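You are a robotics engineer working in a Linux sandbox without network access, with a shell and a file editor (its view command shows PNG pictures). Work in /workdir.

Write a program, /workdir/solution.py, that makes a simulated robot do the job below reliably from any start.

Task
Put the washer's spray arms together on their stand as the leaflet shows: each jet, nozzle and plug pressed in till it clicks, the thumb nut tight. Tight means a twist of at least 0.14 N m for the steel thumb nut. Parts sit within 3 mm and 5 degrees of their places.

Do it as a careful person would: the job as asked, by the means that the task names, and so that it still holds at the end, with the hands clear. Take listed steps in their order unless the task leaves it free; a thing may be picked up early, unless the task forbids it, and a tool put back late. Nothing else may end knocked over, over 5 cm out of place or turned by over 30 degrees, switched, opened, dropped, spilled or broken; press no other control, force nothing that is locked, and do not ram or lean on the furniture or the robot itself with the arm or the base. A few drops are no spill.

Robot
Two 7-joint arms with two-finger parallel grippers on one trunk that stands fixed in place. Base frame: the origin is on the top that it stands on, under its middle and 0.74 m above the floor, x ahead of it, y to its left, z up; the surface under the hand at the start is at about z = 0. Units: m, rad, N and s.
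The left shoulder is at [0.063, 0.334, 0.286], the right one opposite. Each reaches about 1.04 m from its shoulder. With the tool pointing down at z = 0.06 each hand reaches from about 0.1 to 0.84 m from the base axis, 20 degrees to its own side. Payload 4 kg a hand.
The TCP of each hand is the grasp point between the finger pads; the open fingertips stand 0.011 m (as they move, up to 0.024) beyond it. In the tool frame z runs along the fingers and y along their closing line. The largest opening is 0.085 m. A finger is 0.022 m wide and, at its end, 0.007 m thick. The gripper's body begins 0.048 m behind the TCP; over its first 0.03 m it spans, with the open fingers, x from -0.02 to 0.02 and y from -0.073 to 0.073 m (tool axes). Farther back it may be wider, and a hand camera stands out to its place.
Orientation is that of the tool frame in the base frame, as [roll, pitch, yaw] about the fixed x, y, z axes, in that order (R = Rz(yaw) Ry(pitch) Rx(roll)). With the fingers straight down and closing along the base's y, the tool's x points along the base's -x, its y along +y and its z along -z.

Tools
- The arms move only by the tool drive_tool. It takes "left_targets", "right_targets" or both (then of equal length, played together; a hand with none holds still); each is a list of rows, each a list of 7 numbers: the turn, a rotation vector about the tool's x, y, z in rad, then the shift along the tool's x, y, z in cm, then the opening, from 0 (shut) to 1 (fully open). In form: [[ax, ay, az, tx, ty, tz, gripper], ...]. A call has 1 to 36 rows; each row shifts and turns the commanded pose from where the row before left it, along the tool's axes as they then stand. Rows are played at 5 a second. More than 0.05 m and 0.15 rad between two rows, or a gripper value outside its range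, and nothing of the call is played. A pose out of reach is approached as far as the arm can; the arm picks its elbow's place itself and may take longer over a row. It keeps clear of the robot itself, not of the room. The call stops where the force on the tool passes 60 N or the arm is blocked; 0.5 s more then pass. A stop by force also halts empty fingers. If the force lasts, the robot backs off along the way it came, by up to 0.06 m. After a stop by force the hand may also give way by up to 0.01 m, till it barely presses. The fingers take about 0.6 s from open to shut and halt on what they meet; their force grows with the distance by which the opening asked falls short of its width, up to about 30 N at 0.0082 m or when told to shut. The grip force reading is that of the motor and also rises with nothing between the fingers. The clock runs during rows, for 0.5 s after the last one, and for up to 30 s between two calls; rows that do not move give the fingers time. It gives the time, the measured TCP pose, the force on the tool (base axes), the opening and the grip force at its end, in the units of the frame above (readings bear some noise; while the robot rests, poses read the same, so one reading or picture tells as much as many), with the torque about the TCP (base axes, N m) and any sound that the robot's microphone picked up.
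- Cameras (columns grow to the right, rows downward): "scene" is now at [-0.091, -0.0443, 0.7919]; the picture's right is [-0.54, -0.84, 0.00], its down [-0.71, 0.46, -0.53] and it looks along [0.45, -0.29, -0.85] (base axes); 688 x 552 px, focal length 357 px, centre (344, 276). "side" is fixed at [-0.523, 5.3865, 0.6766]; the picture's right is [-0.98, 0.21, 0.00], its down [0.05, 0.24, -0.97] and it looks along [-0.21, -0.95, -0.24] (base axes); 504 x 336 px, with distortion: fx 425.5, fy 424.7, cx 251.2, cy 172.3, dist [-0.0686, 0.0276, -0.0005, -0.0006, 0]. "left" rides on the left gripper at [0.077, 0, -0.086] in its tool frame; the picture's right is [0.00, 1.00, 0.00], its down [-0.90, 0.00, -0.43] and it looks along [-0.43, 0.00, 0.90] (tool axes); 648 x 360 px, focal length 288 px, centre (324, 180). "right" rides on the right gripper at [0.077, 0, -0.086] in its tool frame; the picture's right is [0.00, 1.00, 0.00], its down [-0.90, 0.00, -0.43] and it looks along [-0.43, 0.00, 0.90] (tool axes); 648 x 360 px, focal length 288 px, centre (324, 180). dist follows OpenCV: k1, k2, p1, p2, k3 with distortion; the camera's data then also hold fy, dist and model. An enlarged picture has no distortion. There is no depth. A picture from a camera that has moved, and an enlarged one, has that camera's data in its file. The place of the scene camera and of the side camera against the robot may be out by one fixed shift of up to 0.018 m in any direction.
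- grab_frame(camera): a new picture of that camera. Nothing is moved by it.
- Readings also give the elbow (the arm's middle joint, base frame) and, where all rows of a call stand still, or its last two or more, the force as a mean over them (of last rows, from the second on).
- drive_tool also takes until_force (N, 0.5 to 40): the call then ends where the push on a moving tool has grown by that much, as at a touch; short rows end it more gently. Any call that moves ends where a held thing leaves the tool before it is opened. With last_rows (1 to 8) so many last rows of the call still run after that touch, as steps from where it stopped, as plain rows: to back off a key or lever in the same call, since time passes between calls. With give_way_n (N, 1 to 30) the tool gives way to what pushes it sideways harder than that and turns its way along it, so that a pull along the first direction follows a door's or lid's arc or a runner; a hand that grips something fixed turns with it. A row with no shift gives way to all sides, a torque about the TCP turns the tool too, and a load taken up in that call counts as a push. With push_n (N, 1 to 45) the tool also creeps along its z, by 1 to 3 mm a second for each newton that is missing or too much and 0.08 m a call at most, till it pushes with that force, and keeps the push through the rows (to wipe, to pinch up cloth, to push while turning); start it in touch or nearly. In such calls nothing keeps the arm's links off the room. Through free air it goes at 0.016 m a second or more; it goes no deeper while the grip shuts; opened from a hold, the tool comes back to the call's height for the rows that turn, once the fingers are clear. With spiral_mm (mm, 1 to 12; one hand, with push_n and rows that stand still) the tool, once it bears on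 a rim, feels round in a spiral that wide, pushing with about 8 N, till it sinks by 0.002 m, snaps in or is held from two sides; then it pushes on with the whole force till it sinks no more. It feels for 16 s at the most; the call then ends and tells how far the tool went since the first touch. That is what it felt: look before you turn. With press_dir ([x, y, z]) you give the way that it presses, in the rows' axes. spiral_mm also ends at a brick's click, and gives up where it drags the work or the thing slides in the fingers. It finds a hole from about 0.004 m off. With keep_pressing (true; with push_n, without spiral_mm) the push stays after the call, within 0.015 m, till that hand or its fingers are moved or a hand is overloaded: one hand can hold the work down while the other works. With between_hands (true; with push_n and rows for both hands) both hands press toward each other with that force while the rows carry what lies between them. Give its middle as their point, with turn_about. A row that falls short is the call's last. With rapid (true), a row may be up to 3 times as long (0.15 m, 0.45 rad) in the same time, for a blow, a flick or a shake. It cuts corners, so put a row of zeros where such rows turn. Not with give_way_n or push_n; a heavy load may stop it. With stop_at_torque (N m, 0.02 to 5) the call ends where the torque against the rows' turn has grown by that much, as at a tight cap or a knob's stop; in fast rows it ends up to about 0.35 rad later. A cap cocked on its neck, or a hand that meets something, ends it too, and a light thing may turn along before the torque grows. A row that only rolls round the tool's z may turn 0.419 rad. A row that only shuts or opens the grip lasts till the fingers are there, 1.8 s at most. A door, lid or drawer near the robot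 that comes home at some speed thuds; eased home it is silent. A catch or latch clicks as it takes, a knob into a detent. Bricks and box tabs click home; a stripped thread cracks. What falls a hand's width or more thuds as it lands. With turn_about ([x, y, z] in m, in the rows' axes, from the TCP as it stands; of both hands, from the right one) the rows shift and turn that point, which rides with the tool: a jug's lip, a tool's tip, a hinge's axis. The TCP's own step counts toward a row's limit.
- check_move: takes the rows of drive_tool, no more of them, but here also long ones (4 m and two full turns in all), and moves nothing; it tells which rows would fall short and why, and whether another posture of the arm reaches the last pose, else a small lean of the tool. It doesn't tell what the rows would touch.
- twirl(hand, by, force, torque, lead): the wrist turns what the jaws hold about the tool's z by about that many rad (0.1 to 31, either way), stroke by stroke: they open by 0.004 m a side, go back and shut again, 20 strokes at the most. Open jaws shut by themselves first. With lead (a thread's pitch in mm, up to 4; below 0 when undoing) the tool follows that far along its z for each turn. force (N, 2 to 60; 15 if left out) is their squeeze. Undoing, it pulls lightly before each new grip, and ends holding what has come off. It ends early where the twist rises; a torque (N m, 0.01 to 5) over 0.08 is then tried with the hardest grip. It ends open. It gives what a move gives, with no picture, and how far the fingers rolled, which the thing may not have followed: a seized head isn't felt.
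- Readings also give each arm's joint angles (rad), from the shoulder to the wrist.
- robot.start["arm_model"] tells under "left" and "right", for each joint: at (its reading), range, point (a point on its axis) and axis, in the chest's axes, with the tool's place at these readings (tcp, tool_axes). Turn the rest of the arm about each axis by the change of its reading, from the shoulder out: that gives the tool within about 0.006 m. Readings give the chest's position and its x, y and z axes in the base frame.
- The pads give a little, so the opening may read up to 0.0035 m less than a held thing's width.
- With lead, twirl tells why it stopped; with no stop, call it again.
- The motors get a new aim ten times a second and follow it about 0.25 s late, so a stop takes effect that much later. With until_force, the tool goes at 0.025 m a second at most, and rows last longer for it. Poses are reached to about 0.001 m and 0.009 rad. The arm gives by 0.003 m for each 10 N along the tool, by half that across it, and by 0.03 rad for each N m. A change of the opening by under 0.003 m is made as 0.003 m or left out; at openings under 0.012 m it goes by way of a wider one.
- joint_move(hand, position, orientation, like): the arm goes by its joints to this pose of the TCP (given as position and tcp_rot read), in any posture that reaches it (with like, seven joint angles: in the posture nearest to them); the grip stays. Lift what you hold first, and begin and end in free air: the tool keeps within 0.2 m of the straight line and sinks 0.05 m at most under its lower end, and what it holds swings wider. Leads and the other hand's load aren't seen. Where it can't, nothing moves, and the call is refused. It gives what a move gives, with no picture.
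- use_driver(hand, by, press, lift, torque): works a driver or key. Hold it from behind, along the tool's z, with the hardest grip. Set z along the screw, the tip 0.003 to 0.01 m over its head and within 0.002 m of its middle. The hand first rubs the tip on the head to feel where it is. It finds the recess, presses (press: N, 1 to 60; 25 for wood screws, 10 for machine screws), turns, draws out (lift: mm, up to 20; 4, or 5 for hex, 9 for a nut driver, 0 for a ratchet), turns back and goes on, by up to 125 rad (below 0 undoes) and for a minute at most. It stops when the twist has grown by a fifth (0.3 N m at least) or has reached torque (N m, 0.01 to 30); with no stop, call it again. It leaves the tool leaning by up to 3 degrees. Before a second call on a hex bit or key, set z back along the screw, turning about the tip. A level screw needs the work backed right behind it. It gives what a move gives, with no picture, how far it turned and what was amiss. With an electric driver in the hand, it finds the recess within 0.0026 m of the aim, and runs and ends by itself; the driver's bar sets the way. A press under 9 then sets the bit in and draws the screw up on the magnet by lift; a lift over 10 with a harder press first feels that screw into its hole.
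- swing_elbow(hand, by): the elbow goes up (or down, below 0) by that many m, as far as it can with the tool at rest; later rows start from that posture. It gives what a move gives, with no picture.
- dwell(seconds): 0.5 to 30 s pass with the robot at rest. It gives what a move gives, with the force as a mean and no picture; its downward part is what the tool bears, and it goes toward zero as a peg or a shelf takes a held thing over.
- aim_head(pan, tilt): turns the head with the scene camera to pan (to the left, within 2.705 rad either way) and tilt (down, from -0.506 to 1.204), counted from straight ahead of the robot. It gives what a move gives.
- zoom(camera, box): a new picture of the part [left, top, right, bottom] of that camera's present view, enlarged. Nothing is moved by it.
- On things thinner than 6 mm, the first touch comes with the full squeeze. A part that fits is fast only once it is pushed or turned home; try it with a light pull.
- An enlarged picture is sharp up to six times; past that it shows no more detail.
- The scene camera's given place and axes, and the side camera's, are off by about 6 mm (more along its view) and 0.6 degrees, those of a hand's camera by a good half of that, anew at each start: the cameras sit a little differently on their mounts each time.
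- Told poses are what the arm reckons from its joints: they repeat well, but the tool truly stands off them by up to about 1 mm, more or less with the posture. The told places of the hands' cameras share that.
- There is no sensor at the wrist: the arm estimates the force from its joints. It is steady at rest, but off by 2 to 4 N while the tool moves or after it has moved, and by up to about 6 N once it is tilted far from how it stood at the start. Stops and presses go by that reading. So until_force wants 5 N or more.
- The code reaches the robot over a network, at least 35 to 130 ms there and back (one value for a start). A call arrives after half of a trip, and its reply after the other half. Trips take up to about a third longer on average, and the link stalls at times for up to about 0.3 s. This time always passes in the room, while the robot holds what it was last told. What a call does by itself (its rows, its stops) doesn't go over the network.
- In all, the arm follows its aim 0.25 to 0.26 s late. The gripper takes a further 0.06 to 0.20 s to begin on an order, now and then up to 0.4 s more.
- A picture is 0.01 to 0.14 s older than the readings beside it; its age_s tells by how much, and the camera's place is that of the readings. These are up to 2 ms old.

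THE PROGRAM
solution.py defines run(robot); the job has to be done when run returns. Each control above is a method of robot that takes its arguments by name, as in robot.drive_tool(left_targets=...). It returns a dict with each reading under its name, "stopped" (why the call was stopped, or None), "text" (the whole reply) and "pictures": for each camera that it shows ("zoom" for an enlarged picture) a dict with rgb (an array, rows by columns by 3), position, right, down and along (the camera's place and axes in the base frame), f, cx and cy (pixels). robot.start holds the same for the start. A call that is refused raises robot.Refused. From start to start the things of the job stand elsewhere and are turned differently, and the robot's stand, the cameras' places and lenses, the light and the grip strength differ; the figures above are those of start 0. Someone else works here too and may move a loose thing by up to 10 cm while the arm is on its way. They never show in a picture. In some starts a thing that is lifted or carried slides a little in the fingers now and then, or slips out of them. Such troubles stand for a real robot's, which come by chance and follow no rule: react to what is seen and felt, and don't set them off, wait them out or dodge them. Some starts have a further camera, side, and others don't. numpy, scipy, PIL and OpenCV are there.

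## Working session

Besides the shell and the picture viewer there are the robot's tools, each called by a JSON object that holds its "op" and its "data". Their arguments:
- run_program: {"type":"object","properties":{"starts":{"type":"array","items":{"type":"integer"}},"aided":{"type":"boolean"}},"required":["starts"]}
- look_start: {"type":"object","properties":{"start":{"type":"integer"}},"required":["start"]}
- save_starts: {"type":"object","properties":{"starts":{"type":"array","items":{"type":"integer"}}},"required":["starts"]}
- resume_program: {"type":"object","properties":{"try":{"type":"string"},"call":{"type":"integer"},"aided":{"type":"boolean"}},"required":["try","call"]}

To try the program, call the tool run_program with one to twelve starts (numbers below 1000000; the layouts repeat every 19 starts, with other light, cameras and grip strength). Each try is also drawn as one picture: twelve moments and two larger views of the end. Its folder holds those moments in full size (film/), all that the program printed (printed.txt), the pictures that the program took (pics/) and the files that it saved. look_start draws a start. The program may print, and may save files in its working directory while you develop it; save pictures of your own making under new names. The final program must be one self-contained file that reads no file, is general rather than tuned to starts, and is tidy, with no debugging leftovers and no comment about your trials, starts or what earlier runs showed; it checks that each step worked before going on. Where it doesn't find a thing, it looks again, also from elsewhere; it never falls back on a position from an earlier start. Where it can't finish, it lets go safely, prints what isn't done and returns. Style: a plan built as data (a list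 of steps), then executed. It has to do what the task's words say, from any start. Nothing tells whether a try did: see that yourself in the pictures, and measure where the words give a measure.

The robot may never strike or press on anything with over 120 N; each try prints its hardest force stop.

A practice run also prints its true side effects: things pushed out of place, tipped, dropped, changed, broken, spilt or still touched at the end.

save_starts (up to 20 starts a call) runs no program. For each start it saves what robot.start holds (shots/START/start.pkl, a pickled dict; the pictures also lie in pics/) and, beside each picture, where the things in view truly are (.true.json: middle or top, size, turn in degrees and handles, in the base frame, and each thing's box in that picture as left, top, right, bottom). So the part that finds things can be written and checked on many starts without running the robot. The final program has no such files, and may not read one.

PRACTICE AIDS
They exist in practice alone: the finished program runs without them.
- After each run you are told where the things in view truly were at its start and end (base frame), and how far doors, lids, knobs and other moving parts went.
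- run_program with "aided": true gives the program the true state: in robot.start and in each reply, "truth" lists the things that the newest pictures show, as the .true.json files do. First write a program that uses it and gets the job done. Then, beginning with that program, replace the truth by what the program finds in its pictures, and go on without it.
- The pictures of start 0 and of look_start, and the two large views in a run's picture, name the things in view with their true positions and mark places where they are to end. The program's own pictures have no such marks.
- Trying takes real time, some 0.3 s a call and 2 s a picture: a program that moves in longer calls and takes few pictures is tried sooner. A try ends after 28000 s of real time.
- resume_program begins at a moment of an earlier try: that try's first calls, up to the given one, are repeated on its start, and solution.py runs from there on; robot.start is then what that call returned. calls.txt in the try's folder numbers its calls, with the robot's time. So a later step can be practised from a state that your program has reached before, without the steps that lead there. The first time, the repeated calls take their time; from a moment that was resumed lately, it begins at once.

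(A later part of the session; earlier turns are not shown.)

```bash
cd /workdir; cat src/32_shapes.py src/34_fit.py src/40_robot_model.py
```

```text
# ---------------------------------------------------------------- shapes, as the edges that a camera sees


class Shape:
    """Creases (point, tangent and the normals of the two faces that meet there), cones round upright axes
    (x, y, r0, z0, r1, z1) and solids that stand in for the body where it hides things."""

    def __init__(self, creases=(), cones=(), solids=(), spacing=0.001):
        self.creases = np.array(creases, float).reshape(-1, 4, 3)
        self.cones, self.solids, self.spacing = list(cones), list(solids), spacing

    def __add__(self, other):
        return Shape(np.vstack([self.creases, other.creases]), self.cones + other.cones,
                     self.solids + other.solids, min(self.spacing, other.spacing))

    def at(self, frame):
        creases = self.creases @ frame.R.T
        creases[:, 0] += frame.p
        cones = [(*frame.out((x, y, 0.0))[:2], r0, z0 + frame.p[2], r1, z1 + frame.p[2])
                 for x, y, r0, z0, r1, z1 in self.cones]
        return Shape(creases, cones, moved(self.solids, frame), self.spacing)

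    def edges(self, eye):
        """Points, tangents and weights of the edges that show from `eye`."""
        points, tangents, first, second = self.creases.transpose(1, 0, 2)
        sight = unit(eye - points)
        facing = np.sort([np.sum(sight * first, 1), np.sum(sight * second, 1)], axis=0)
        weights = np.where(facing[0] < 0, 1.0, 0.7 * np.minimum(1 - np.sum(first * second, 1), 1.0))
        found = [np.column_stack([points, tangents, weights])[facing[1] > 0.02]]
        for x, y, r0, z0, r1, z1 in self.cones:
            level, length = math.hypot(eye[0] - x, eye[1] - y), math.hypot(r1 - r0, z1 - z0)
            cosine = (r0 + (r1 - r0) * (eye[2] - z0) / (z1 - z0)) / max(level, 1e-9)
            if abs(cosine) < 0.95:
                steps = ticks(length, self.spacing)[:, None]
                for side in (1, -1):
                    outward = heading(math.atan2(eye[1] - y, eye[0] - x) + side * math.acos(cosine))
                    a, b = (x, y, z0) + r0 * outward, (x, y, z1) + r1 * outward
                    found.append(np.hstack([a + steps * (b - a), np.tile([*unit(b - a), 1.0], (len(steps), 1))]))
        found = np.vstack(found)
        if self.solids:
            lifted = found[:, :3] + 0.0005 * unit(eye - found[:, :3])
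            found = found[~Solids(self.solids).hide(eye, lifted, -0.0003)]
        return found[:, :3], found[:, 3:6], found[:, 6]


def ticks(length, spacing):
    """The middles of equal pieces of a length, as shares of it."""
    count = max(1, round(length / spacing))
    return (np.arange(count) + 0.5) / count


def lathe(profile, spacing=0.001, solid=True):
    """A turned shape; the profile's (r, z) in mm run outward along the bottom, up, and inward along the top."""
    profile = np.array(profile, float) / 1000
    runs = unit(np.diff(profile, axis=0))
    creases, cones, solids = [], [], []
    for (r, z), before, after in zip(profile[1:-1], runs[:-1], runs[1:]):
        if before[0] * after[1] - before[1] * after[0] > 0.2:
            for angle in 2 * math.pi * ticks(2 * math.pi * r, min(spacing, r / 2.5)):
                outward = heading(angle)
                creases.append([r * outward + z * UP, heading(angle + math.pi / 2),
                                before[1] * outward - before[0] * UP, after[1] * outward - after[0] * UP])
    for (r0, z0), (r1, z1) in zip(profile, profile[1:]):
        if z1 > z0:
            cones.append((0.0, 0.0, r0, z0, r1, z1))
            solids.append(drum(Pose(), min(r0, r1), z0, z1))
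    return Shape(creases, cones, solids if solid else (), spacing)


def bore(x, y, z, radius, spacing=0.001):
    """The rim of a hole in a level face; sizes in mm."""
    rim = lathe([(radius + 1, z), (radius, z), (radius, z - 1)], spacing)
    return rim.at(Pose((x / 1000, y / 1000, 0.0)))


def line(a, b, spacing=0.001, first=UP, second=-UP):
    """A straight crease between two points in mm; without normals it shows from every side."""
    a, b = np.array(a, float) / 1000, np.array(b, float) / 1000
    steps = ticks(np.linalg.norm(b - a), spacing)
    return Shape([[a + step * (b - a), unit(b - a), first, second] for step in steps], spacing=spacing)


def prism(corners, bottom, top, spacing=0.003, chamfer=0.0):
    """The edges of an upright prism over corners in mm that run anticlockwise."""
    corners = np.array([(x, y, 0.0) for x, y in corners])
    runs = np.roll(corners, -1, axis=0) - corners
    outwards = unit(np.cross(runs, UP))
    shape = Shape(spacing=spacing)
    for corner, run, outward, before in zip(corners, runs, outwards, np.roll(outwards, 1, axis=0)):
        faces = [(0.0, bottom, -UP, outward), (0.0, top, outward, UP)]
        if chamfer:
            low, high = unit(outward - UP), unit(outward + UP)
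            faces = [(0.0, bottom + chamfer, low, outward), (0.0, top - chamfer, outward, high), (chamfer, top, high, UP)]
        for inset, z, first, second in faces:
            start = corner - inset * outward + z * UP
            shape += line(start, start + run, spacing, first, second)
        if np.cross(before, outward)[2] > 0.6:
            shape += line(corner + bottom * UP, corner + top * UP, spacing, before, outward)
    return shape


def rounded(length, width, radius, pieces=5):
    """The corners of a rectangle with rounded corners, anticlockwise."""
    return [(sx * (length / 2 - radius) + radius * math.cos(a), sy * (width / 2 - radius) + radius * math.sin(a))
            for quarter, (sx, sy) in enumerate(((1, 1), (-1, 1), (-1, -1), (1, -1)))
            for a in (quarter + np.linspace(0, 1, pieces + 1)) * math.pi / 2]
# ---------------------------------------------------------------- fitting shapes to pictures

Fit = namedtuple("Fit", "pose support seen doubt")


def freedom(shift, rotation=(0.0, 0.0, 0.0), axes=np.eye(3)):
    """How far a pose may be off along and about three axes, as the columns of a matrix of twists."""
    twists = np.zeros((6, 6))
    twists[:3, :3], twists[3:, 3:] = axes * shift, axes * rotation
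    return twists


def twisted(pose, twist):
    return Pose(pose.p + twist[:3], turn(twist[3:]) @ pose.R)


def visible_edges(shape, pose, view, screen):
    """The edge points in a view: their places, pixels, normals in the picture and weights; and the share in view."""
    points, tangents, weights = shape.edges(pose.into(view.eye.p))
    points = pose.out(points)
    pixels = view.pixels(points)
    runs = view.pixels(points + 0.0005 * tangents @ pose.R.T) - pixels
    keep = view.holds(pixels, 3.0) & (view.eye.into(points)[:, 2] > 0.02)
    for solids in (view.screen, screen):
        if solids is not None and keep.any():
            keep[keep] = ~solids.hide(view.eye.p, points[keep] + 0.001 * unit(view.eye.p - points[keep]))
    lengths = np.linalg.norm(runs, axis=1) * np.maximum(view.eye.into(points)[:, 2], 0.02) / view.f / 0.0005
    weights = weights * np.minimum(lengths, 1.0)
    normals = unit(runs[keep])[:, ::-1] * (1.0, -1.0)
    return points[keep], pixels[keep], normals, weights[keep], weights[keep].sum() / (weights.sum() + 1e-9)


def edge_candidates(view, pixels, normals, reach):
    """Offsets along each normal at which the colour changes sharply, and how much each counts (0 to 1)."""
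    offsets = np.arange(-reach - 2.0, reach + 3.0)
    middles = pixels[:, None] + offsets[:, None] * normals[:, None]
    along = normals[:, None, ::-1] * (1.0, -1.0)
    profiles = sum(view.sample(view.smooth, middles + k * along) for k in (-1.5, 0.0, 1.5)) / 3
    slopes = np.linalg.norm(profiles[:, 2:] - profiles[:, :-2], axis=2) / 2
    before, here, after = slopes[:, :-2], slopes[:, 1:-1], slopes[:, 2:]
    is_peak = (here >= before) & (here > after)
    places = offsets[2:-2] + 0.5 * (before - after) / np.minimum(before - 2 * here + after, -1e-6) * is_peak
    strengths = here ** 4 / (here ** 4 + view.faint ** 4) * is_peak
    return places, strengths * np.sqrt(here / (ndimage.maximum_filter1d(here, 9, axis=1) + 1e-6))


def fit(sights, pose, twists, screen=None, start=None, reaches=(8, 4, 3, 2)):
    """The pose near `pose` in which the shapes lie best on their views' edges; `sights` pairs shapes and views.
    Also tells the share of the edges that were found, the share that was in view and the covariance left."""
    now = start or pose
    state = np.linalg.lstsq(twists, np.concatenate([now.p - pose.p, turn_of(now.R @ pose.R.T)]), rcond=None)[0]
    for reach in reaches:
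        rows, seen = [], 0.0
        for shape, view in sights:
            points, pixels, normals, weights, share = visible_edges(shape, now, view, screen)
            seen = max(seen, share)
            if len(points) < 4:
                continue
            motions = twists[:3].T[:, None] + np.cross(twists[3:].T[:, None], points - now.p)
            slopes = np.einsum("kni,ni->nk", view.pixels(points + 0.01 * motions) - pixels, normals) / 0.01
            noise = math.hypot(0.4, 0.00006 / view.pixel_size(points.mean(0)))
            rows.append((slopes, *edge_candidates(view, pixels, normals, reach), weights,
                         np.full(len(points), noise), np.full(len(points), 1 / (1 + weights.sum() / 60))))
        if not rows:
            return Fit(now, 0.0, 0.0, twists @ twists.T)
        slopes, places, strengths, weights, noise, thinning = (np.concatenate(column) for column in zip(*rows))
        step, every = np.zeros(len(state)), np.arange(len(slopes))
        for width in np.geomspace(0.6 * reach, 0.3 * reach, 4):
            misses = places - (slopes @ step)[:, None]
            merits = strengths * np.exp(-0.5 * (misses / np.maximum(width, 1.5 * noise)[:, None]) ** 2)
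            best = merits.argmax(1)
            trust = merits[every, best] * weights * thinning / noise ** 2
            knowledge = slopes.T @ (slopes * trust[:, None]) + np.eye(len(state))
            step = np.linalg.solve(knowledge, slopes.T @ (trust * places[every, best]) - state)
        state += step
        now = twisted(pose, twists @ state)
    support = float(merits[every, best] @ weights / weights.sum())
    return Fit(now, support, seen, twists @ np.linalg.solve(knowledge, twists.T))


def lattice(reach, step, axes=np.eye(3)):
    """Shifts on a grid that reaches so far along each of three axes."""
    ticks_along = [step * np.arange(-math.floor(r / step + 0.5), math.floor(r / step + 0.5) + 1) for r in reach]
    return np.stack(np.meshgrid(*ticks_along), -1).reshape(-1, 3) @ axes.T


def scan(shape, poses, views, reach, step, screen=None, axes=np.eye(3), count=1):
    """The few of the poses, each shifted over a grid, whose edges agree best with the views', best first."""
    shifts, found = lattice(reach, step, axes), []
    for pose in poses:
        scores, total = np.zeros(len(shifts)), 1e-9
        for view in views:
            points, _, normals, weights, _ = visible_edges(shape, pose, view, screen)
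            if len(points) < 4:
                continue
            stride = math.ceil(len(points) / 200)
            points, normals, weights = points[::stride], normals[::stride], stride * weights[::stride]
            field, scale = view.edge_field(step / view.pixel_size(points.mean(0)))
            pixels = (view.pixels(points + shifts[:, None]) + 0.5) * scale - 0.5
            doubled = np.column_stack([normals[:, 0] ** 2 - normals[:, 1] ** 2, 2 * normals[:, 0] * normals[:, 1]])
            scores += np.einsum("kni,ni->k", view.sample(field, pixels, cv2.BORDER_CONSTANT), doubled * weights[:, None])
            total += weights.sum()
        for _ in range(count):
            best = scores.argmax()
            found.append((scores[best] / total, pose.shifted(shifts[best])))
            scores[np.linalg.norm(shifts - shifts[best], axis=1) < 2.5 * step] = -1e9
    return [pose for _, pose in sorted(found, key=lambda entry: -entry[0])[:count]]


def best_fit(shape, starts, views, twists, screen=None, reaches=(6, 4, 3, 2), prior=None):
    """The best supported of the fits from several starts; each is its own prior unless one is given."""
    sights = [(shape, view) for view in views]
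    fits = [fit(sights, prior or start, twists, screen, start, reaches) for start in starts]
    return max(fits, key=lambda result: result.support * min(result.seen, 0.5))
# ---------------------------------------------------------------- the robot's shape and kinematics

WIDEST = 0.085
PAD_HALF_WIDTH, PAD_THICKNESS, PAD_LENGTH = 0.011, 0.007, 0.0375
LINK_RADII = (0.056, 0.052, 0.048)


def fingertip(opening):
    """How far the fingertips stand beyond the TCP."""
    return math.sqrt(0.05715 ** 2 - (opening / 2 - 0.0057) ** 2) - 0.0328


def finger_solids(opening):
    tip, inner, tool = fingertip(opening), opening / 2, Pose()
    solids = []
    for side in (1, -1):
        solids += [block(tool, (-PAD_HALF_WIDTH, side * inner, tip - PAD_LENGTH),
                         (PAD_HALF_WIDTH, side * (inner + PAD_THICKNESS), tip)),
                   block(tool, (-0.0085, side * (inner + PAD_THICKNESS), tip - PAD_LENGTH),
                         (0.0085, side * (inner + 0.0135), tip - 0.0065))]
    return solids


def palm_solids(opening):
    """The finger links and the palm, in the tool's frame."""
    tip, inner, tool = fingertip(opening), opening / 2, Pose()
    solids = [block(tool, (-0.019, -0.04, -0.1), (0.019, 0.04, -0.062)),
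              block(tool, (-0.019, -0.02, -0.062), (0.019, 0.02, -0.046))]
    for side in (1, -1):
        hinge, knee = (0.0, side * (inner + 0.008), tip - 0.043), (0.0, side * (inner + 0.025), tip - 0.052)
        knuckle = (0.0, side * (0.057 + 0.11 * opening), -0.062 - 0.25 * opening)
        for a, b, half_width in ((hinge, knee, 0.0135), (knee, knuckle, 0.0135),
                                 (knuckle, (0.0, side * 0.03, -0.088), 0.008),
                                 (hinge, (0.0, side * 0.0127, -0.083), 0.0195)):
            length = np.linalg.norm(np.subtract(b, a))
            along = unit(np.subtract(b, a))
            frame = Pose(a, np.column_stack([(1.0, 0.0, 0.0), np.cross(along, (1.0, 0.0, 0.0)), along]))
            solids.append(block(frame, (-half_width, -0.006, -0.005), (half_width, 0.006, length + 0.005)))
    return solids


def wrist_solids():
    """The gripper's body, and the cameras and the box that stand out from it, in the tool's frame."""
    tool = Pose()
    return [drum(tool, 0.039, -0.2, -0.098),
            block(tool, (-0.056, -0.019, -0.118), (-0.031, 0.019, -0.08)),
            block(CAMERA_MOUNT, (-0.015, -0.014, -0.027), (0.015, 0.014, -0.001)),
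            rod((0.037, 0.0, -0.118), (0.07, 0.0, -0.103), 0.007),
            block(tool, (0.036, -0.046, -0.166), (0.081, 0.046, -0.134))]


@functools.lru_cache(maxsize=None)
def hand_balls(opening_mm):
    """The hand as clusters of (points, radius) in the tool's frame: fingers, palm and wrist."""
    opening = opening_mm / 1000
    return [(np.vstack([surface(solid, spacing) for solid in solids]), radius)
            for solids, spacing, radius in ((finger_solids(opening), 0.0075, 0.0),
                                            (palm_solids(opening), 0.014, 0.002),
                                            (wrist_solids(), 0.018, 0.004))]


class Chain:
    """The kinematics of one arm."""

    def __init__(self, model, chest):
        self.axes = unit(model["axis"]) @ chest.R.T
        self.points = chest.out(model["point"])
        self.zero = np.array(model["at"])
        self.limits = np.array(model["range"])
        self.tool = chest * Pose(model["tcp"], Rotation.from_matrix(np.transpose(model["tool_axes"])).as_matrix())
        self.shoulder = self.points[1]
        self.upper, self.fore, self.hand = np.linalg.norm(
            np.diff([self.shoulder, self.points[3], self.points[5], self.tool.p], axis=0), axis=1)

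    def forward(self, joints):
        """The tool's pose, the joints' places and the Jacobian."""
        R, shift, axes, points = np.eye(3), np.zeros(3), np.empty((7, 3)), np.empty((7, 3))
        for i, angle in enumerate(joints - self.zero):
            axes[i], points[i] = R @ self.axes[i], shift + R @ self.points[i]
            R = R @ turn(self.axes[i] * angle)
            shift = points[i] - R @ self.points[i]
        tool = Pose(shift, R) * self.tool
        return tool, points, np.vstack([np.cross(axes, tool.p - points).T, axes.T])

    def follow(self, joints, goal):
        """The joints after the least motion that brings the tool to a pose close by, and the joints' places.
        None where that leads out of reach or to a joint's end."""
        for _ in range(8):
            tool, points, jacobian = self.forward(joints)
            error = np.concatenate([goal.p - tool.p, turn_of(goal.R @ tool.R.T)])
            if np.abs(error).max() < 0.002:
                return joints, points
            step = jacobian.T @ np.linalg.solve(jacobian @ jacobian.T + 2e-4 * np.eye(6), error)
            step *= min(1.0, 0.3 / np.abs(step).max())
            slack = np.minimum(joints + step - self.limits[:, 0], self.limits[:, 1] - joints - step)
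            before = np.minimum(joints - self.limits[:, 0], self.limits[:, 1] - joints)
            if np.any((slack < 0.03) & (slack < before - 0.01)):
                return None
            joints = joints + step
        return None

    def elbow_up(self, pose):
        """Elbow, wrist and how far the joints are from their ends (rad), with the elbow as high as it goes."""
        wrist = pose.p - self.hand * pose.R[:, 2]
        span = np.linalg.norm(wrist - self.shoulder)
        cosine = (span ** 2 - self.upper ** 2 - self.fore ** 2) / (2 * self.upper * self.fore)
        if abs(cosine) >= 1:
            return None, wrist, -1.0
        bend, line = math.acos(cosine), (wrist - self.shoulder) / span
        elbow = (self.shoulder + line * self.upper * (self.upper + self.fore * cosine) / span
                 + unit(UP - line * line[2]) * self.upper * self.fore * math.sin(bend) / span)
        wrist_bend = angle_between(wrist - elbow, pose.R[:, 2])
        wrist_axis = cross(wrist - elbow, pose.R[:, 2])
        turns = (bend, angle_between(cross(line, UP), -wrist_axis), wrist_bend, angle_between(-wrist_axis, pose.R[:, 1]))
        return elbow, wrist, min(*(self.limits[3:, 1] - turns), bend - 0.2, wrist_bend - 0.1, self.outreach(wrist))

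    def outreach(self, wrist):
        """A measure of how far the wrist is from being over or behind the shoulder; below zero where it is."""
        x, y, _ = wrist - self.shoulder
        return min(5 * (math.hypot(x, y) - 0.14), 2.2 - abs(math.atan2(y, x)))

    def droop(self, joints):
        """How far the elbow is under its highest place."""
        tool, points, _ = self.forward(joints)
        elbow = self.elbow_up(tool)[0]
        return 0.0 if elbow is None else float(elbow[2] - points[3, 2])

    def links(self, elbow, wrist, pose):
        """Upper arm, forearm and wrist as (from, to, radius)."""
        flange = pose.out((0.0, 0.0, -0.2))
        return list(zip((self.shoulder, elbow, wrist), (elbow, wrist, flange), LINK_RADII))


def link_balls(links):
    steps = np.linspace(0.0, 1.0, 9)[:, None]
    return (np.vstack([a + steps * (b - a) for a, b, _ in links]),
            np.repeat([radius for _, _, radius in links], len(steps)))


def yaw_and_lean(pose):
    return math.atan2(pose.R[0, 1], -pose.R[1, 1]), math.atan2(pose.R[2, 0], -pose.R[2, 2])


def straight(start, goal, step=0.045, angle=0.14):
    """Poses along the straight way to a goal."""
    shift, rotation = goal.p - start.p, turn_of(start.R.T @ goal.R)
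    count = max(1, math.ceil(np.linalg.norm(shift) / step), math.ceil(np.linalg.norm(rotation) / angle))
    return [Pose(start.p + shift * k / count, start.R @ turn(rotation * k / count)) for k in range(1, count + 1)]


def sweep(start, goal, long_way, pivot, righted):
    """Poses from start to goal that turn about the upright the short or the long way round,
    straight or in an arc about `pivot`, and `righted` with the fingers down halfway."""
    (yaw0, lean0), (yaw1, lean1) = yaw_and_lean(start), yaw_and_lean(goal)
    swing = wrap(yaw1 - yaw0)
    swing -= long_way * math.copysign(2 * math.pi, swing)
    rolls = [turn_of(tool_axes(y, lean).T @ pose.R) for y, lean, pose in ((yaw0, lean0, start), (yaw1, lean1, goal))]
    t = np.linspace(0.0, 1.0, 121)
    points = start.p + t[:, None] * (goal.p - start.p)
    if pivot is not None:
        a, b = (complex(*(pose.p - pivot)[:2]) for pose in (start, goal))
        arc = a * np.exp(t * np.log(b / a))
        points[:, 0], points[:, 1] = pivot[0] + arc.real, pivot[1] + arc.imag
    leans = np.interp(t, (0, 0.3, 0.7, 1), (lean0, 0, 0, lean1)) if righted else lean0 + t * (lean1 - lean0)
    rows = np.maximum(np.linalg.norm(np.diff(points, axis=0), axis=1) / 0.046,
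                      np.hypot(np.diff(leans), (abs(swing) + np.linalg.norm(rolls[1] - rolls[0])) * t[1]) / 0.142)
    rows = np.concatenate([[0.0], np.cumsum(rows + 1e-9)])
    marks = np.interp(np.linspace(0, rows[-1], math.ceil(rows[-1]) + 1)[1:], rows, t)
    return [Pose([np.interp(m, t, points[:, k]) for k in range(3)],
                 tool_axes(yaw0 + m * swing, np.interp(m, t, leans)) @ turn((1 - m) * rolls[0] + m * rolls[1]))
            for m in marks]
```

```bash
cd /workdir; cat src/54_detect.py src/60_arm.py
```

```text
# ---------------------------------------------------------------- finding things in pictures

HUES = {"red": (-60, -12), "orange": (-16, 17), "yellow": (5, 50), "green": (75, 145), "blue": (160, 215)}
NEW_MERIT, KNOWN_MERIT = 0.47, 0.33


def plate_places(view):
    """The likeliest places of the stand's grey-blue plate in a picture of the head's camera, with their scores."""
    chart = Chart((0.1, -0.9), (0.8, 0.9), 0.004)
    pixels = view.pixels(chart.points(PLATE_TOP))
    colours, inside = view.sample(view.log, pixels), view.holds(pixels)
    if not inside.any():
        return []
    bright, warm, _ = shades(colours - np.median(colours[inside], 0))
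    plate = np.clip((-warm - 0.06) / 0.1, 0, 1) * (bright < 0.05) * (bright > -1.0) * (warm > -0.6) * inside
    beyond = (np.abs(np.stack(np.indices((91, 91)), -1) - 45) * chart.cell - PLATE_HALF).max(-1)
    within, around = beyond < 0, (beyond > 0.004) & (beyond < 0.03)
    kernel = within / within.sum() - around / around.sum()
    scores = cv2.filter2D(plate.astype(np.float32), -1, kernel.astype(np.float32), borderType=cv2.BORDER_CONSTANT)
    return [(score, chart.place(cell[::-1], 0.0)) for score, cell in peaks(scores, 30, 0.2)[:2]]


def find_bench(view):
    """The bench round the stand and the leaflet that a view of the head's camera shows, or None."""
    for _, place in plate_places(view):
        starts = scan(STAND, [flat_pose(*place[:2], a) for a in (-0.06, 0, 0.06)], [view], (0.03, 0.03, 0), 0.003, count=3)
        stand = best_fit(STAND, starts, [view], freedom((0.01, 0.01, 0.006), (0.008, 0.008, 0.02)), reaches=(4, 3, 2))
        poses = [stand.pose * flat_pose(0.19, 0, a) for a in np.linspace(-0.2, 0.2, 9)]
        starts = scan(LEAFLET, poses, [view], (0.08, 0.12, 0), 0.005, count=5)
        leaflet = best_fit(LEAFLET, starts, [view], freedom((0.01, 0.01, 0.002), (0.005, 0.01, 0.04)), reaches=(4, 3, 2))
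        if min(stand.support, leaflet.support) > 0.45 and min(stand.seen, leaflet.seen) > 0.4:
            behind = stand.pose.inverse() * leaflet.pose
            return Bench(flat_pose(*stand.pose.p[:2], stand.pose.yaw), flat_pose(*behind.p[:2], behind.yaw))
    return None


def camera_mount(pictures):
    """Where a hand's camera truly sits, from pictures of the finger pads, each with its opening."""
    sights = [(pad_shape(opening), View(picture, CAMERA_MOUNT)) for picture, opening in pictures]
    starts = scan(sights[0][0], [Pose()], [sights[0][1]], (0.012, 0.012, 0.012), 0.0015, count=3)
    fits = [fit(sights, Pose(), freedom([0.005] * 3, [0.007] * 3), None, start, (12, 8, 4, 3, 2)) for start in starts]
    best = max(fits, key=lambda result: result.support)
    return best.pose.inverse() * CAMERA_MOUNT, best.support


def peaks(image, radius, least):
    """The local maxima of an image over `least`, highest first, as (value, (column, row))."""
    is_top = (image >= ndimage.maximum_filter(image, 2 * round(radius) + 1)) & (image > least)
    labels, count = ndimage.label(is_top)
    found = [(float(image[round(v), round(u)]), np.array([u, v]))
             for v, u in ndimage.center_of_mass(is_top, labels, range(1, count + 1))]
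    return sorted(found, key=lambda entry: -entry[0])


class Survey:
    """One view of the bench, read for the parts that lie in it."""

    def __init__(self, view, bench):
        self.view, self.bench, self.masks = view, bench, {}
        self.fixed = moved(STAND.solids[1:], bench.stand) + solids_of(bench.fitted)
        self.known = self.fixed + bench.furniture() + view.screen.members
        ground = view.on_plane(np.stack(np.indices((view.height, view.width))[::-1], -1), 0.0)
        self.is_clear = bench.holds(ground) & ~ndimage.binary_dilation(view.cover(self.known), iterations=2)
        self.scale = 1 / view.pixel_size(ground[view.height // 2, view.width // 2])
        table = self.is_clear & ~view.cover(bench.shelves())
        self.table_share = table.mean()
        white = np.median(view.log[table if self.table_share > 0.05 else np.ones_like(table)], 0)
        self.bright, warm, green = shades(view.log - white)
        self.hue, self.strength = np.degrees(np.arctan2(1.15 * green, warm)), np.hypot(1.15 * green, warm)

    def darkness(self, size):
        """By how much each pixel is darker than what lies round it within `size`."""
        across = 2 * round(size * self.scale / 2) + 1
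        return cv2.morphologyEx(self.bright, cv2.MORPH_BLACKHAT, np.ones((across, across), np.uint8))

    def hue_between(self, low, high):
        return (self.hue - low) % 360 < high - low

    def mask(self, colour):
        if colour not in self.masks:
            self.masks[colour] = self.pixels_of(colour)
        return self.masks[colour]

    def pixels_of(self, colour):
        if colour == "black":
            return (self.strength < 0.45) & ((self.darkness(0.06) > 0.55) | (self.bright < -1.2))
        if colour == "wood":
            return (self.strength > 0.2) & (self.strength < 0.8) & self.hue_between(5, 55) & (self.bright > -0.6)
        return (self.strength > 0.45) & self.hue_between(*HUES[colour])

    def blobs(self, colour, size):
        """The pixels round which a colour gathers."""
        share = cv2.GaussianBlur((self.mask(colour) & self.is_clear).astype(np.float32), (0, 0), size * self.scale)
        return [pixel for _, pixel in peaks(share, 1.6 * size * self.scale, 0.3)[:10]]

    def holes(self):
        """The pixels of small dark spots."""
        dark = cv2.GaussianBlur(self.darkness(0.02) * (self.strength < 0.9), (0, 0), 0.002 * self.scale)
        return [pixel for _, pixel in peaks(dark * self.is_clear, 0.008 * self.scale, 0.25)[:60]]

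    def colour_match(self, thing):
        """How well a thing's outline is filled by its colour, and no more than that, from 0 to 1."""
        if thing.kind.colour in ("steel", "grey"):
            body = self.view.cover(thing.solids()) & self.is_clear
            return float(np.mean(self.strength[body] < 0.33)) if body.any() else 0.0
        body, mask = self.view.cover(thing.solids()), self.mask(thing.kind.colour)
        outside = ndimage.distance_transform_edt(~body) / self.scale
        inside, around = body & self.is_clear, (outside > 0.002) & (outside < 0.006) & self.is_clear
        if not inside.any() or not around.any():
            return 0.0
        return min(1.0, mask[inside].mean() / (0.85 if thing.kind.form == "peg" else 0.7)) * (1 - mask[around].mean())

    def judge(self, kind, starts):
        """The thing of this kind that fits best from one of these poses, with its merit."""
        result = best_fit(kind.shape, starts, [self.view], lying_freedom(kind), Solids(self.known), (4, 3, 2))
        thing = Thing(kind, result.pose)
        thing.merit = result.support * self.colour_match(thing) * min(1.0, result.seen / (0.55 if kind.form == "bar" else 0.8))
        return thing

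    def small_part(self, kind, pixel, height):
        """The best reading of a blob as a washer or peg: upright, on its head or on its side."""
        tried = []
        for level, point in self.bench.levels_along(self.view, pixel, height):
            postures = [[UP] if kind.form == "washer" else [-UP]]
            if kind.form == "peg" or kind is SLEEVE:
                postures.append([heading(a) for a in np.arange(24 if kind.form == "peg" else 12) * math.pi / 12])
            for axes in postures:
                poses = [resting(kind, point, axis, level) for axis in axes]
                reach = 0.6 * kind.radius
                tried.append(self.judge(kind, scan(kind.shape, poses, [self.view], (reach, reach, 0), 0.0012, count=2)))
        return max(tried, key=lambda thing: thing.merit)

    def bar(self, kind, holes):
        """The bar whose row of holes lies best on the dark spots, or None."""
        spots = np.array([self.view.on_plane(pixel, kind.height) for pixel in holes]).reshape(-1, 3)
        places, found = np.array(kind.holes + [0.0]), []
        for a, b in itertools.combinations(spots, 2):
            gap = np.linalg.norm(b - a)
            for first in places[np.abs(places[None] - places[:, None] - gap).min(1) < 0.003] if gap > 0.025 else ():
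                row = a + (places - first)[:, None] * (b - a) / gap
                misses = np.linalg.norm(row[:, None] - spots, axis=2).min(1)
                if np.sum(misses < 0.004) >= 3:
                    pose = flat_pose(*row[-1, :2], math.atan2(b[1] - a[1], b[0] - a[0]))
                    found.append((np.maximum(1 - misses / 0.008, 0).sum(), pose))
        starts = []
        for _, pose in sorted(found, key=lambda entry: -entry[0]):
            if len(starts) < 4 and all(np.linalg.norm(pose.p - start.p) > 0.01 for start in starts):
                starts.append(pose)
        return max((self.judge(kind, [start]) for start in starts), key=lambda thing: thing.merit, default=None)

    def sightings(self, kind, holes):
        if kind.form == "bar":
            return [thing for thing in [self.bar(kind, holes)] if thing]
        if kind is NUT:
            bars = [thing for thing in self.bench.loose if thing.kind.form == "bar"]
            drilled = self.view.cover(self.bench.boards + solids_of(bars))
            return [self.small_part(kind, pixel, kind.height) for pixel in holes
                    if not drilled[round(pixel[1]), round(pixel[0])]]
        size = (0.55 if kind.form == "peg" else 0.75) * kind.radius
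        return [self.small_part(kind, pixel, kind.height / 2) for pixel in self.blobs(kind.colour, size)]

    def is_in_view(self, thing):
        others = Solids(self.known + solids_of(known for known in self.bench.loose if known is not thing))
        share = visible_edges(thing.kind.shape, thing.pose, self.view, others)[-1]
        return share > (0.6 if thing.kind.form == "bar" else 0.85)

    def take_in(self, kinds, focus=None):
        """Note the boards and the parts of these kinds, in place of the focus and of all that should be in view."""
        bench, holes = self.bench, self.holes()
        if self.table_share > 0.3:
            bench.note_boards(self.view, self.mask("wood"), self.is_clear)
        for kind in kinds:
            expected = [thing for thing in bench.of_kind(kind) if thing is focus or self.is_in_view(thing)]
            bench.loose = [thing for thing in bench.loose if thing not in expected]
            found = [thing for thing in self.sightings(kind, holes) if thing.merit > NEW_MERIT]
            again = [self.judge(kind, [thing.pose.raised(bench.level_under(thing) - thing.foot)]) for thing in expected]
            for thing in found + [thing for thing in again if thing.merit > KNOWN_MERIT]:
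                if bench.holds(thing.middle) and not thing.sinks_into(self.fixed):
                    bench.note(thing)


def lying_freedom(kind):
    """How far the pose of a part that rests on the bench may be off a first guess."""
    return freedom((0.004, 0.004, 0.0008), (0.004, 0.004, {"washer": 0.03, "bar": 0.03, "peg": 0.2}[kind.form]))
# ---------------------------------------------------------------- one arm

FRAME = np.array([648.0, 360.0])
FOCAL_LENGTH = 288.0


class Setback(Exception):
    """A step did not work this time."""


class Arm:
    """One arm with its hand and camera: plans its ways, drives it and keeps its readings."""

    def __init__(self, robot, side, readings):
        self.robot, self.side, self.readings = robot, side, readings
        chest = Pose(readings["chest position"], np.transpose(readings["chest axes"]))
        self.chain = Chain(readings["arm_model"][side], chest)
        self.foot = drum(Pose((*self.chain.points[0][:2], 0.0)), 0.052, 0.0, self.chain.shoulder[2] + 0.06, 0.006)
        self.mount, self.is_calibrated = CAMERA_MOUNT, False
        self.aim, self.drift = self.measured(), np.zeros(3)
        self.grip = self.opening = self.width
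        self.held = None
        self.clicks = 0
        self.bench = self.other = self.home = None
        self.note_camera(readings["pictures"].get(side))

    # readings

    def reading(self, name):
        return self.readings[f"{self.side}_{name}"]

    def measured(self):
        return Pose(self.reading("position"), Rotation.from_euler("xyz", self.reading("tcp_rot")).as_matrix())

    @property
    def pose(self):
        """Where the tool is, in the frame in which the pictures are measured."""
        return self.aim.shifted(self.drift)

    @property
    def joints(self):
        return np.array(self.reading("joint angles"))

    @property
    def width(self):
        return self.reading("gripper_width")

    @property
    def force(self):
        return np.array(self.reading("force"))

    def call(self, control, **arguments):
        reply = getattr(self.robot, control)(**arguments)
        self.readings.update((key, value) for key, value in reply.items() if key != "pictures")
        self.clicks += bool(re.search("heard:.*(snap|click)", reply["text"]))
        return reply

    # pictures

    def note_camera(self, picture):
        """The tool's pose as a picture's camera tells it, which is steadier than the tool's own reading."""
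        if picture is None:
            return None
        tool = told_pose(picture) * CAMERA_MOUNT.inverse()
        if np.linalg.norm(tool.p - self.aim.p) < 0.005:
            self.drift = tool.p - self.aim.p
        return tool

    def picture(self, box):
        return self.call("zoom", camera=self.side, box=[float(edge) for edge in box])["pictures"]["zoom"]

    def calibrate(self):
        """Find the camera's true place on the hand from the finger pads, wide open and half open."""
        pictures = []
        for opening, box in ((WIDEST, (130, 190, 518, 360)), (0.04, (216, 185, 432, 305))):
            self.set_grip(opening)
            pictures.append((self.picture(box), self.width))
        mount, support = camera_mount(pictures)
        if support > 0.75:
            self.mount, self.is_calibrated = mount, True

    def screen(self):
        """What the robot and its load hide from this hand's camera."""
        hand = finger_solids(self.width) + palm_solids(self.width) + (self.held.solids() if self.held else [])
        return Solids(moved(hand, self.pose) + self.link_solids() + [self.foot, self.other.foot] + self.other.body())

    def look(self, box):
        picture = self.picture(box)
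        return View(picture, self.note_camera(picture) * self.mount, self.screen())

    def frame_pixels(self, pose, points):
        """Where points show in the camera's whole picture with the tool at a pose."""
        local = (pose * self.mount).into(points)
        return FRAME / 2 + FOCAL_LENGTH * local[:, :2] / np.maximum(local[:, 2:], 1e-3)

    def look_at(self, points, border):
        """An enlarged view of the points and of a border round them."""
        points = np.reshape(points, (-1, 3))
        around = (points[:, None] + border * np.vstack([self.pose.R.T, -self.pose.R.T])).reshape(-1, 3)
        pixels = np.clip(self.frame_pixels(self.pose, around), 0.0, FRAME)
        size = FRAME * np.clip((np.ptp(pixels, axis=0) / FRAME).max(), 1 / 6, 1.0)
        corner = np.clip((pixels.min(0) + pixels.max(0) - size) / 2, 0.0, FRAME - size)
        return self.look((*corner, *(corner + size)))

    # room

    def link_solids(self, pose=None):
        """The arm's links as they stand, or as they would with the tool at a pose."""
        if pose is None:
            pose, points, _ = self.chain.forward(self.joints)
            elbow, wrist = points[3], points[5]
        else:
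            elbow, wrist, _ = self.chain.elbow_up(pose)
        return [rod(a - 0.03 * unit(b - a), b + 0.03 * unit(b - a), radius)
                for a, b, radius in self.chain.links(elbow, wrist, pose)]

    def body(self, pose=None):
        hand = finger_solids(self.width) + palm_solids(self.width) + wrist_solids()
        return moved(hand, pose or self.pose) + self.link_solids(pose)

    def obstacles(self, extra=(), other_at=None):
        """What the hand, and what the arm's links, have to keep off."""
        shared = self.bench.solids() + list(extra) + [self.other.foot] + moved(self.other.body(other_at), Pose(), 0.015)
        return Solids(shared + [self.foot]), Solids(shared)

    def hand_gap(self, pose, opening, solids, load=None):
        """The least gap between the hand with its load and the solids, or the table under all but the fingers."""
        clusters = hand_balls(round(opening * 1000)) + ([] if load is None else [(load, 0.0)])
        gap = min(pose.out(points)[:, 2].min() - radius for points, radius in clusters[1:])
        for points, radius in clusters:
            if gap < 0:
                break
            gap = min(gap, solids.clearance(pose.out(points), radius))
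        return gap

    def ease(self, pose, solids):
        """How far the joints are from their ends at a pose, in rad; below zero where the arm cannot take it."""
        elbow, wrist, slack = self.chain.elbow_up(pose)
        if slack > 0 and solids.clearance(*link_balls(self.chain.links(elbow, wrist, pose))) < 0.01:
            return -1.0
        return slack

    def joints_along(self, joints, poses, solids):
        """The joints at the end of a way, or None if the arm cannot follow it with its links in the clear."""
        before = self.chain.outreach(self.chain.forward(joints)[1][5]) - 0.01
        for pose in poses:
            reached = self.chain.follow(joints, pose)
            if reached is None:
                return None
            joints, points = reached
            if self.chain.outreach(points[5]) < min(0.0, before):
                return None
            if solids.clearance(*link_balls(self.chain.links(points[3], points[5], pose))) < 0.0:
                return None
        return joints

    def ways(self, start, goal, opening, solids):
        """Ways to a goal that keep the hand in the clear: up, across and down; the low and short ones first."""
        load = self.held and self.held.points

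        def free(poses, gap):
            return all(self.hand_gap(pose, opening, solids, load) >= gap for pose in poses)

        def halved(first, poses):
            return [straight(a, b, 1.0, 0.075)[0] for a, b in zip([first] + poses, poses)]

        least = min(0.0, self.hand_gap(start, opening, solids, load))
        if start.is_near(goal, 0.05, 0.3) and free(straight(start, goal, 0.01), least + 0.001):
            yield straight(start, goal)
        lowest = max(start.p[2], goal.p[2], 0.06)
        heights = [lowest] + [z for z in (0.09, 0.13, 0.18, 0.24, 0.31, 0.38) if z > lowest + 0.015]
        found = []
        for height, long_way, righted, pivot in itertools.product(
                heights, (False, True), (False, True), (None, self.chain.shoulder)):
            top, over = start.at_height(height), goal.at_height(height)
            across = sweep(top, over, long_way, pivot, righted)
            up = straight(start, top) if height > start.p[2] + 1e-4 else []
            down = straight(over, goal) if height > goal.p[2] + 1e-4 else []
            found.append((len(up + across + down) + 40 * height + (pivot is not None), up, top, across, down))
        for _, up, top, across, down in sorted(found, key=lambda way: way[0]):
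            if (free(across[::-1], 0.012) and free(halved(top, across), 0.012)
                    and free(up + halved(start, up), least) and free(down + halved(across[-1], down), 0.0)):
                yield up + across + down

    def legs(self, start, joints, goal, opening, obstacles):
        """Ways to a goal that the joints can follow, each with the joints at its end."""
        for way in itertools.islice(self.ways(start, goal, opening, obstacles[0]), 20):
            reached = self.joints_along(joints, way, obstacles[1])
            if reached is not None:
                yield way, reached

    def routes(self, goal, opening, obstacles):
        """Ways from here to a goal: direct ones, then ones by a stop on the way with the joints at ease."""
        yield from itertools.islice(self.legs(self.pose, self.joints, goal, opening, obstacles), 3)
        shoulder = self.chain.shoulder
        bearings = [math.atan2(*(pose.p - shoulder)[1::-1]) for pose in (self.pose, goal)]
        for height, bearing in itertools.product((0.2, 0.36), (np.mean(bearings), 0.0)):
            stop = Pose(shoulder + 0.4 * heading(bearing), tool_axes(bearing)).at_height(height)
            for first, joints in itertools.islice(self.legs(self.pose, self.joints, stop, opening, obstacles), 1):
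                for second, reached in itertools.islice(self.legs(stop, joints, goal, opening, obstacles), 1):
                    yield first + second, reached

    def in_reach(self, poses):
        stride = math.ceil(len(poses) / 35)
        rows = self.rows(poses[stride - 1:-1:stride] + poses[-1:])
        return "fall short" not in self.call("check_move", **{f"{self.side}_targets": rows})["text"]

    # motion

    def rows(self, poses):
        rows, last = [], self.pose
        for pose in poses:
            step = last.inverse() * pose
            rows.append([float(x) for x in (*turn_of(step.R), *(100 * step.p), min(1.0, self.grip / WIDEST))])
            last = pose
        return rows

    def drive(self, poses, **options):
        """Play poses as rows. Tells why the arm stopped short, or None."""
        for first in range(0, len(poses), 36):
            some = poses[first:first + 36]
            reply = self.call("drive_tool", **{f"{self.side}_targets": self.rows(some)}, **options)
            self.aim = some[-1].shifted(-self.drift)
            stopped = reply["stopped"] or ("out of reach" if "out of reach" in reply["text"] else None)
            if stopped:
                self.resume()
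                return stopped
        return None

    def resume(self):
        """Take up the tool's pose after a call that ended somewhere else than its rows."""
        measured = self.measured()
        self.aim = Pose(measured.p, measured.R if self.aim.apart(measured)[1] > 0.012 else self.aim.R)

    def move(self, poses):
        stopped = self.drive(poses)
        if stopped:
            raise Setback(f"the {self.side} arm was stopped: {stopped}")

    def slide(self, goal, step=0.045):
        self.move(straight(self.pose, goal, step))

    def feel(self, goal, force, step=0.004):
        """Go straight to a goal, or as far as to a touch. Tells how far short of the goal the tool is."""
        self.drive(straight(self.pose, goal, step), until_force=force)
        return float(np.linalg.norm(self.measured().p + self.drift - goal.p))

        self.grip = opening
        self.move([self.pose])
        self.opening = max(self.width, opening)

    def travel(self, goal, then=None, opening=None, extra=()):
        """Go to a goal by a safe way, such that the tool can go straight on to `then`; the fingers go to `opening`
        meanwhile. False if there is no such way."""
        if self.chain.droop(self.joints) > 0.02 and self.pose.p[2] > 0.04:
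            self.call("swing_elbow", hand=self.side, by=self.chain.droop(self.joints))
        if opening is not None and self.opening > opening + 0.02:
            self.set_grip(opening)
        after = straight(goal, then) if then else []
        obstacles = self.obstacles(extra)
        for way, joints in self.routes(goal, max(self.opening, opening or 0.0), obstacles):
            if self.joints_along(joints, after, obstacles[1]) is not None and self.in_reach(way + after):
                if opening is not None:
                    self.grip = self.opening = opening
                self.move(way)
                return True
        return False

    def choose_home(self):
        """A high pose beside the work, as far out as the walls allow."""
        shoulder, furniture = self.chain.shoulder, Solids(self.bench.furniture())
        for bearing in math.copysign(1, shoulder[1]) * np.linspace(1.3, -0.2, 7):
            self.home = Pose(shoulder + 0.29 * heading(bearing), tool_axes(bearing)).at_height(0.39)
            if self.hand_gap(self.home, WIDEST, furniture) > 0.025:
                break

    @property
    def is_parked(self):
        return self.pose.is_near(self.home, 0.02, 0.2)

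    def park(self):
        return self.is_parked or self.travel(self.home)

    def take_turn(self):
        """Have the other arm make room."""
        if not (self.other.park() or (self.park() and self.other.park())):
            raise Setback(f"the {self.other.side} arm finds no way out of the work")
```

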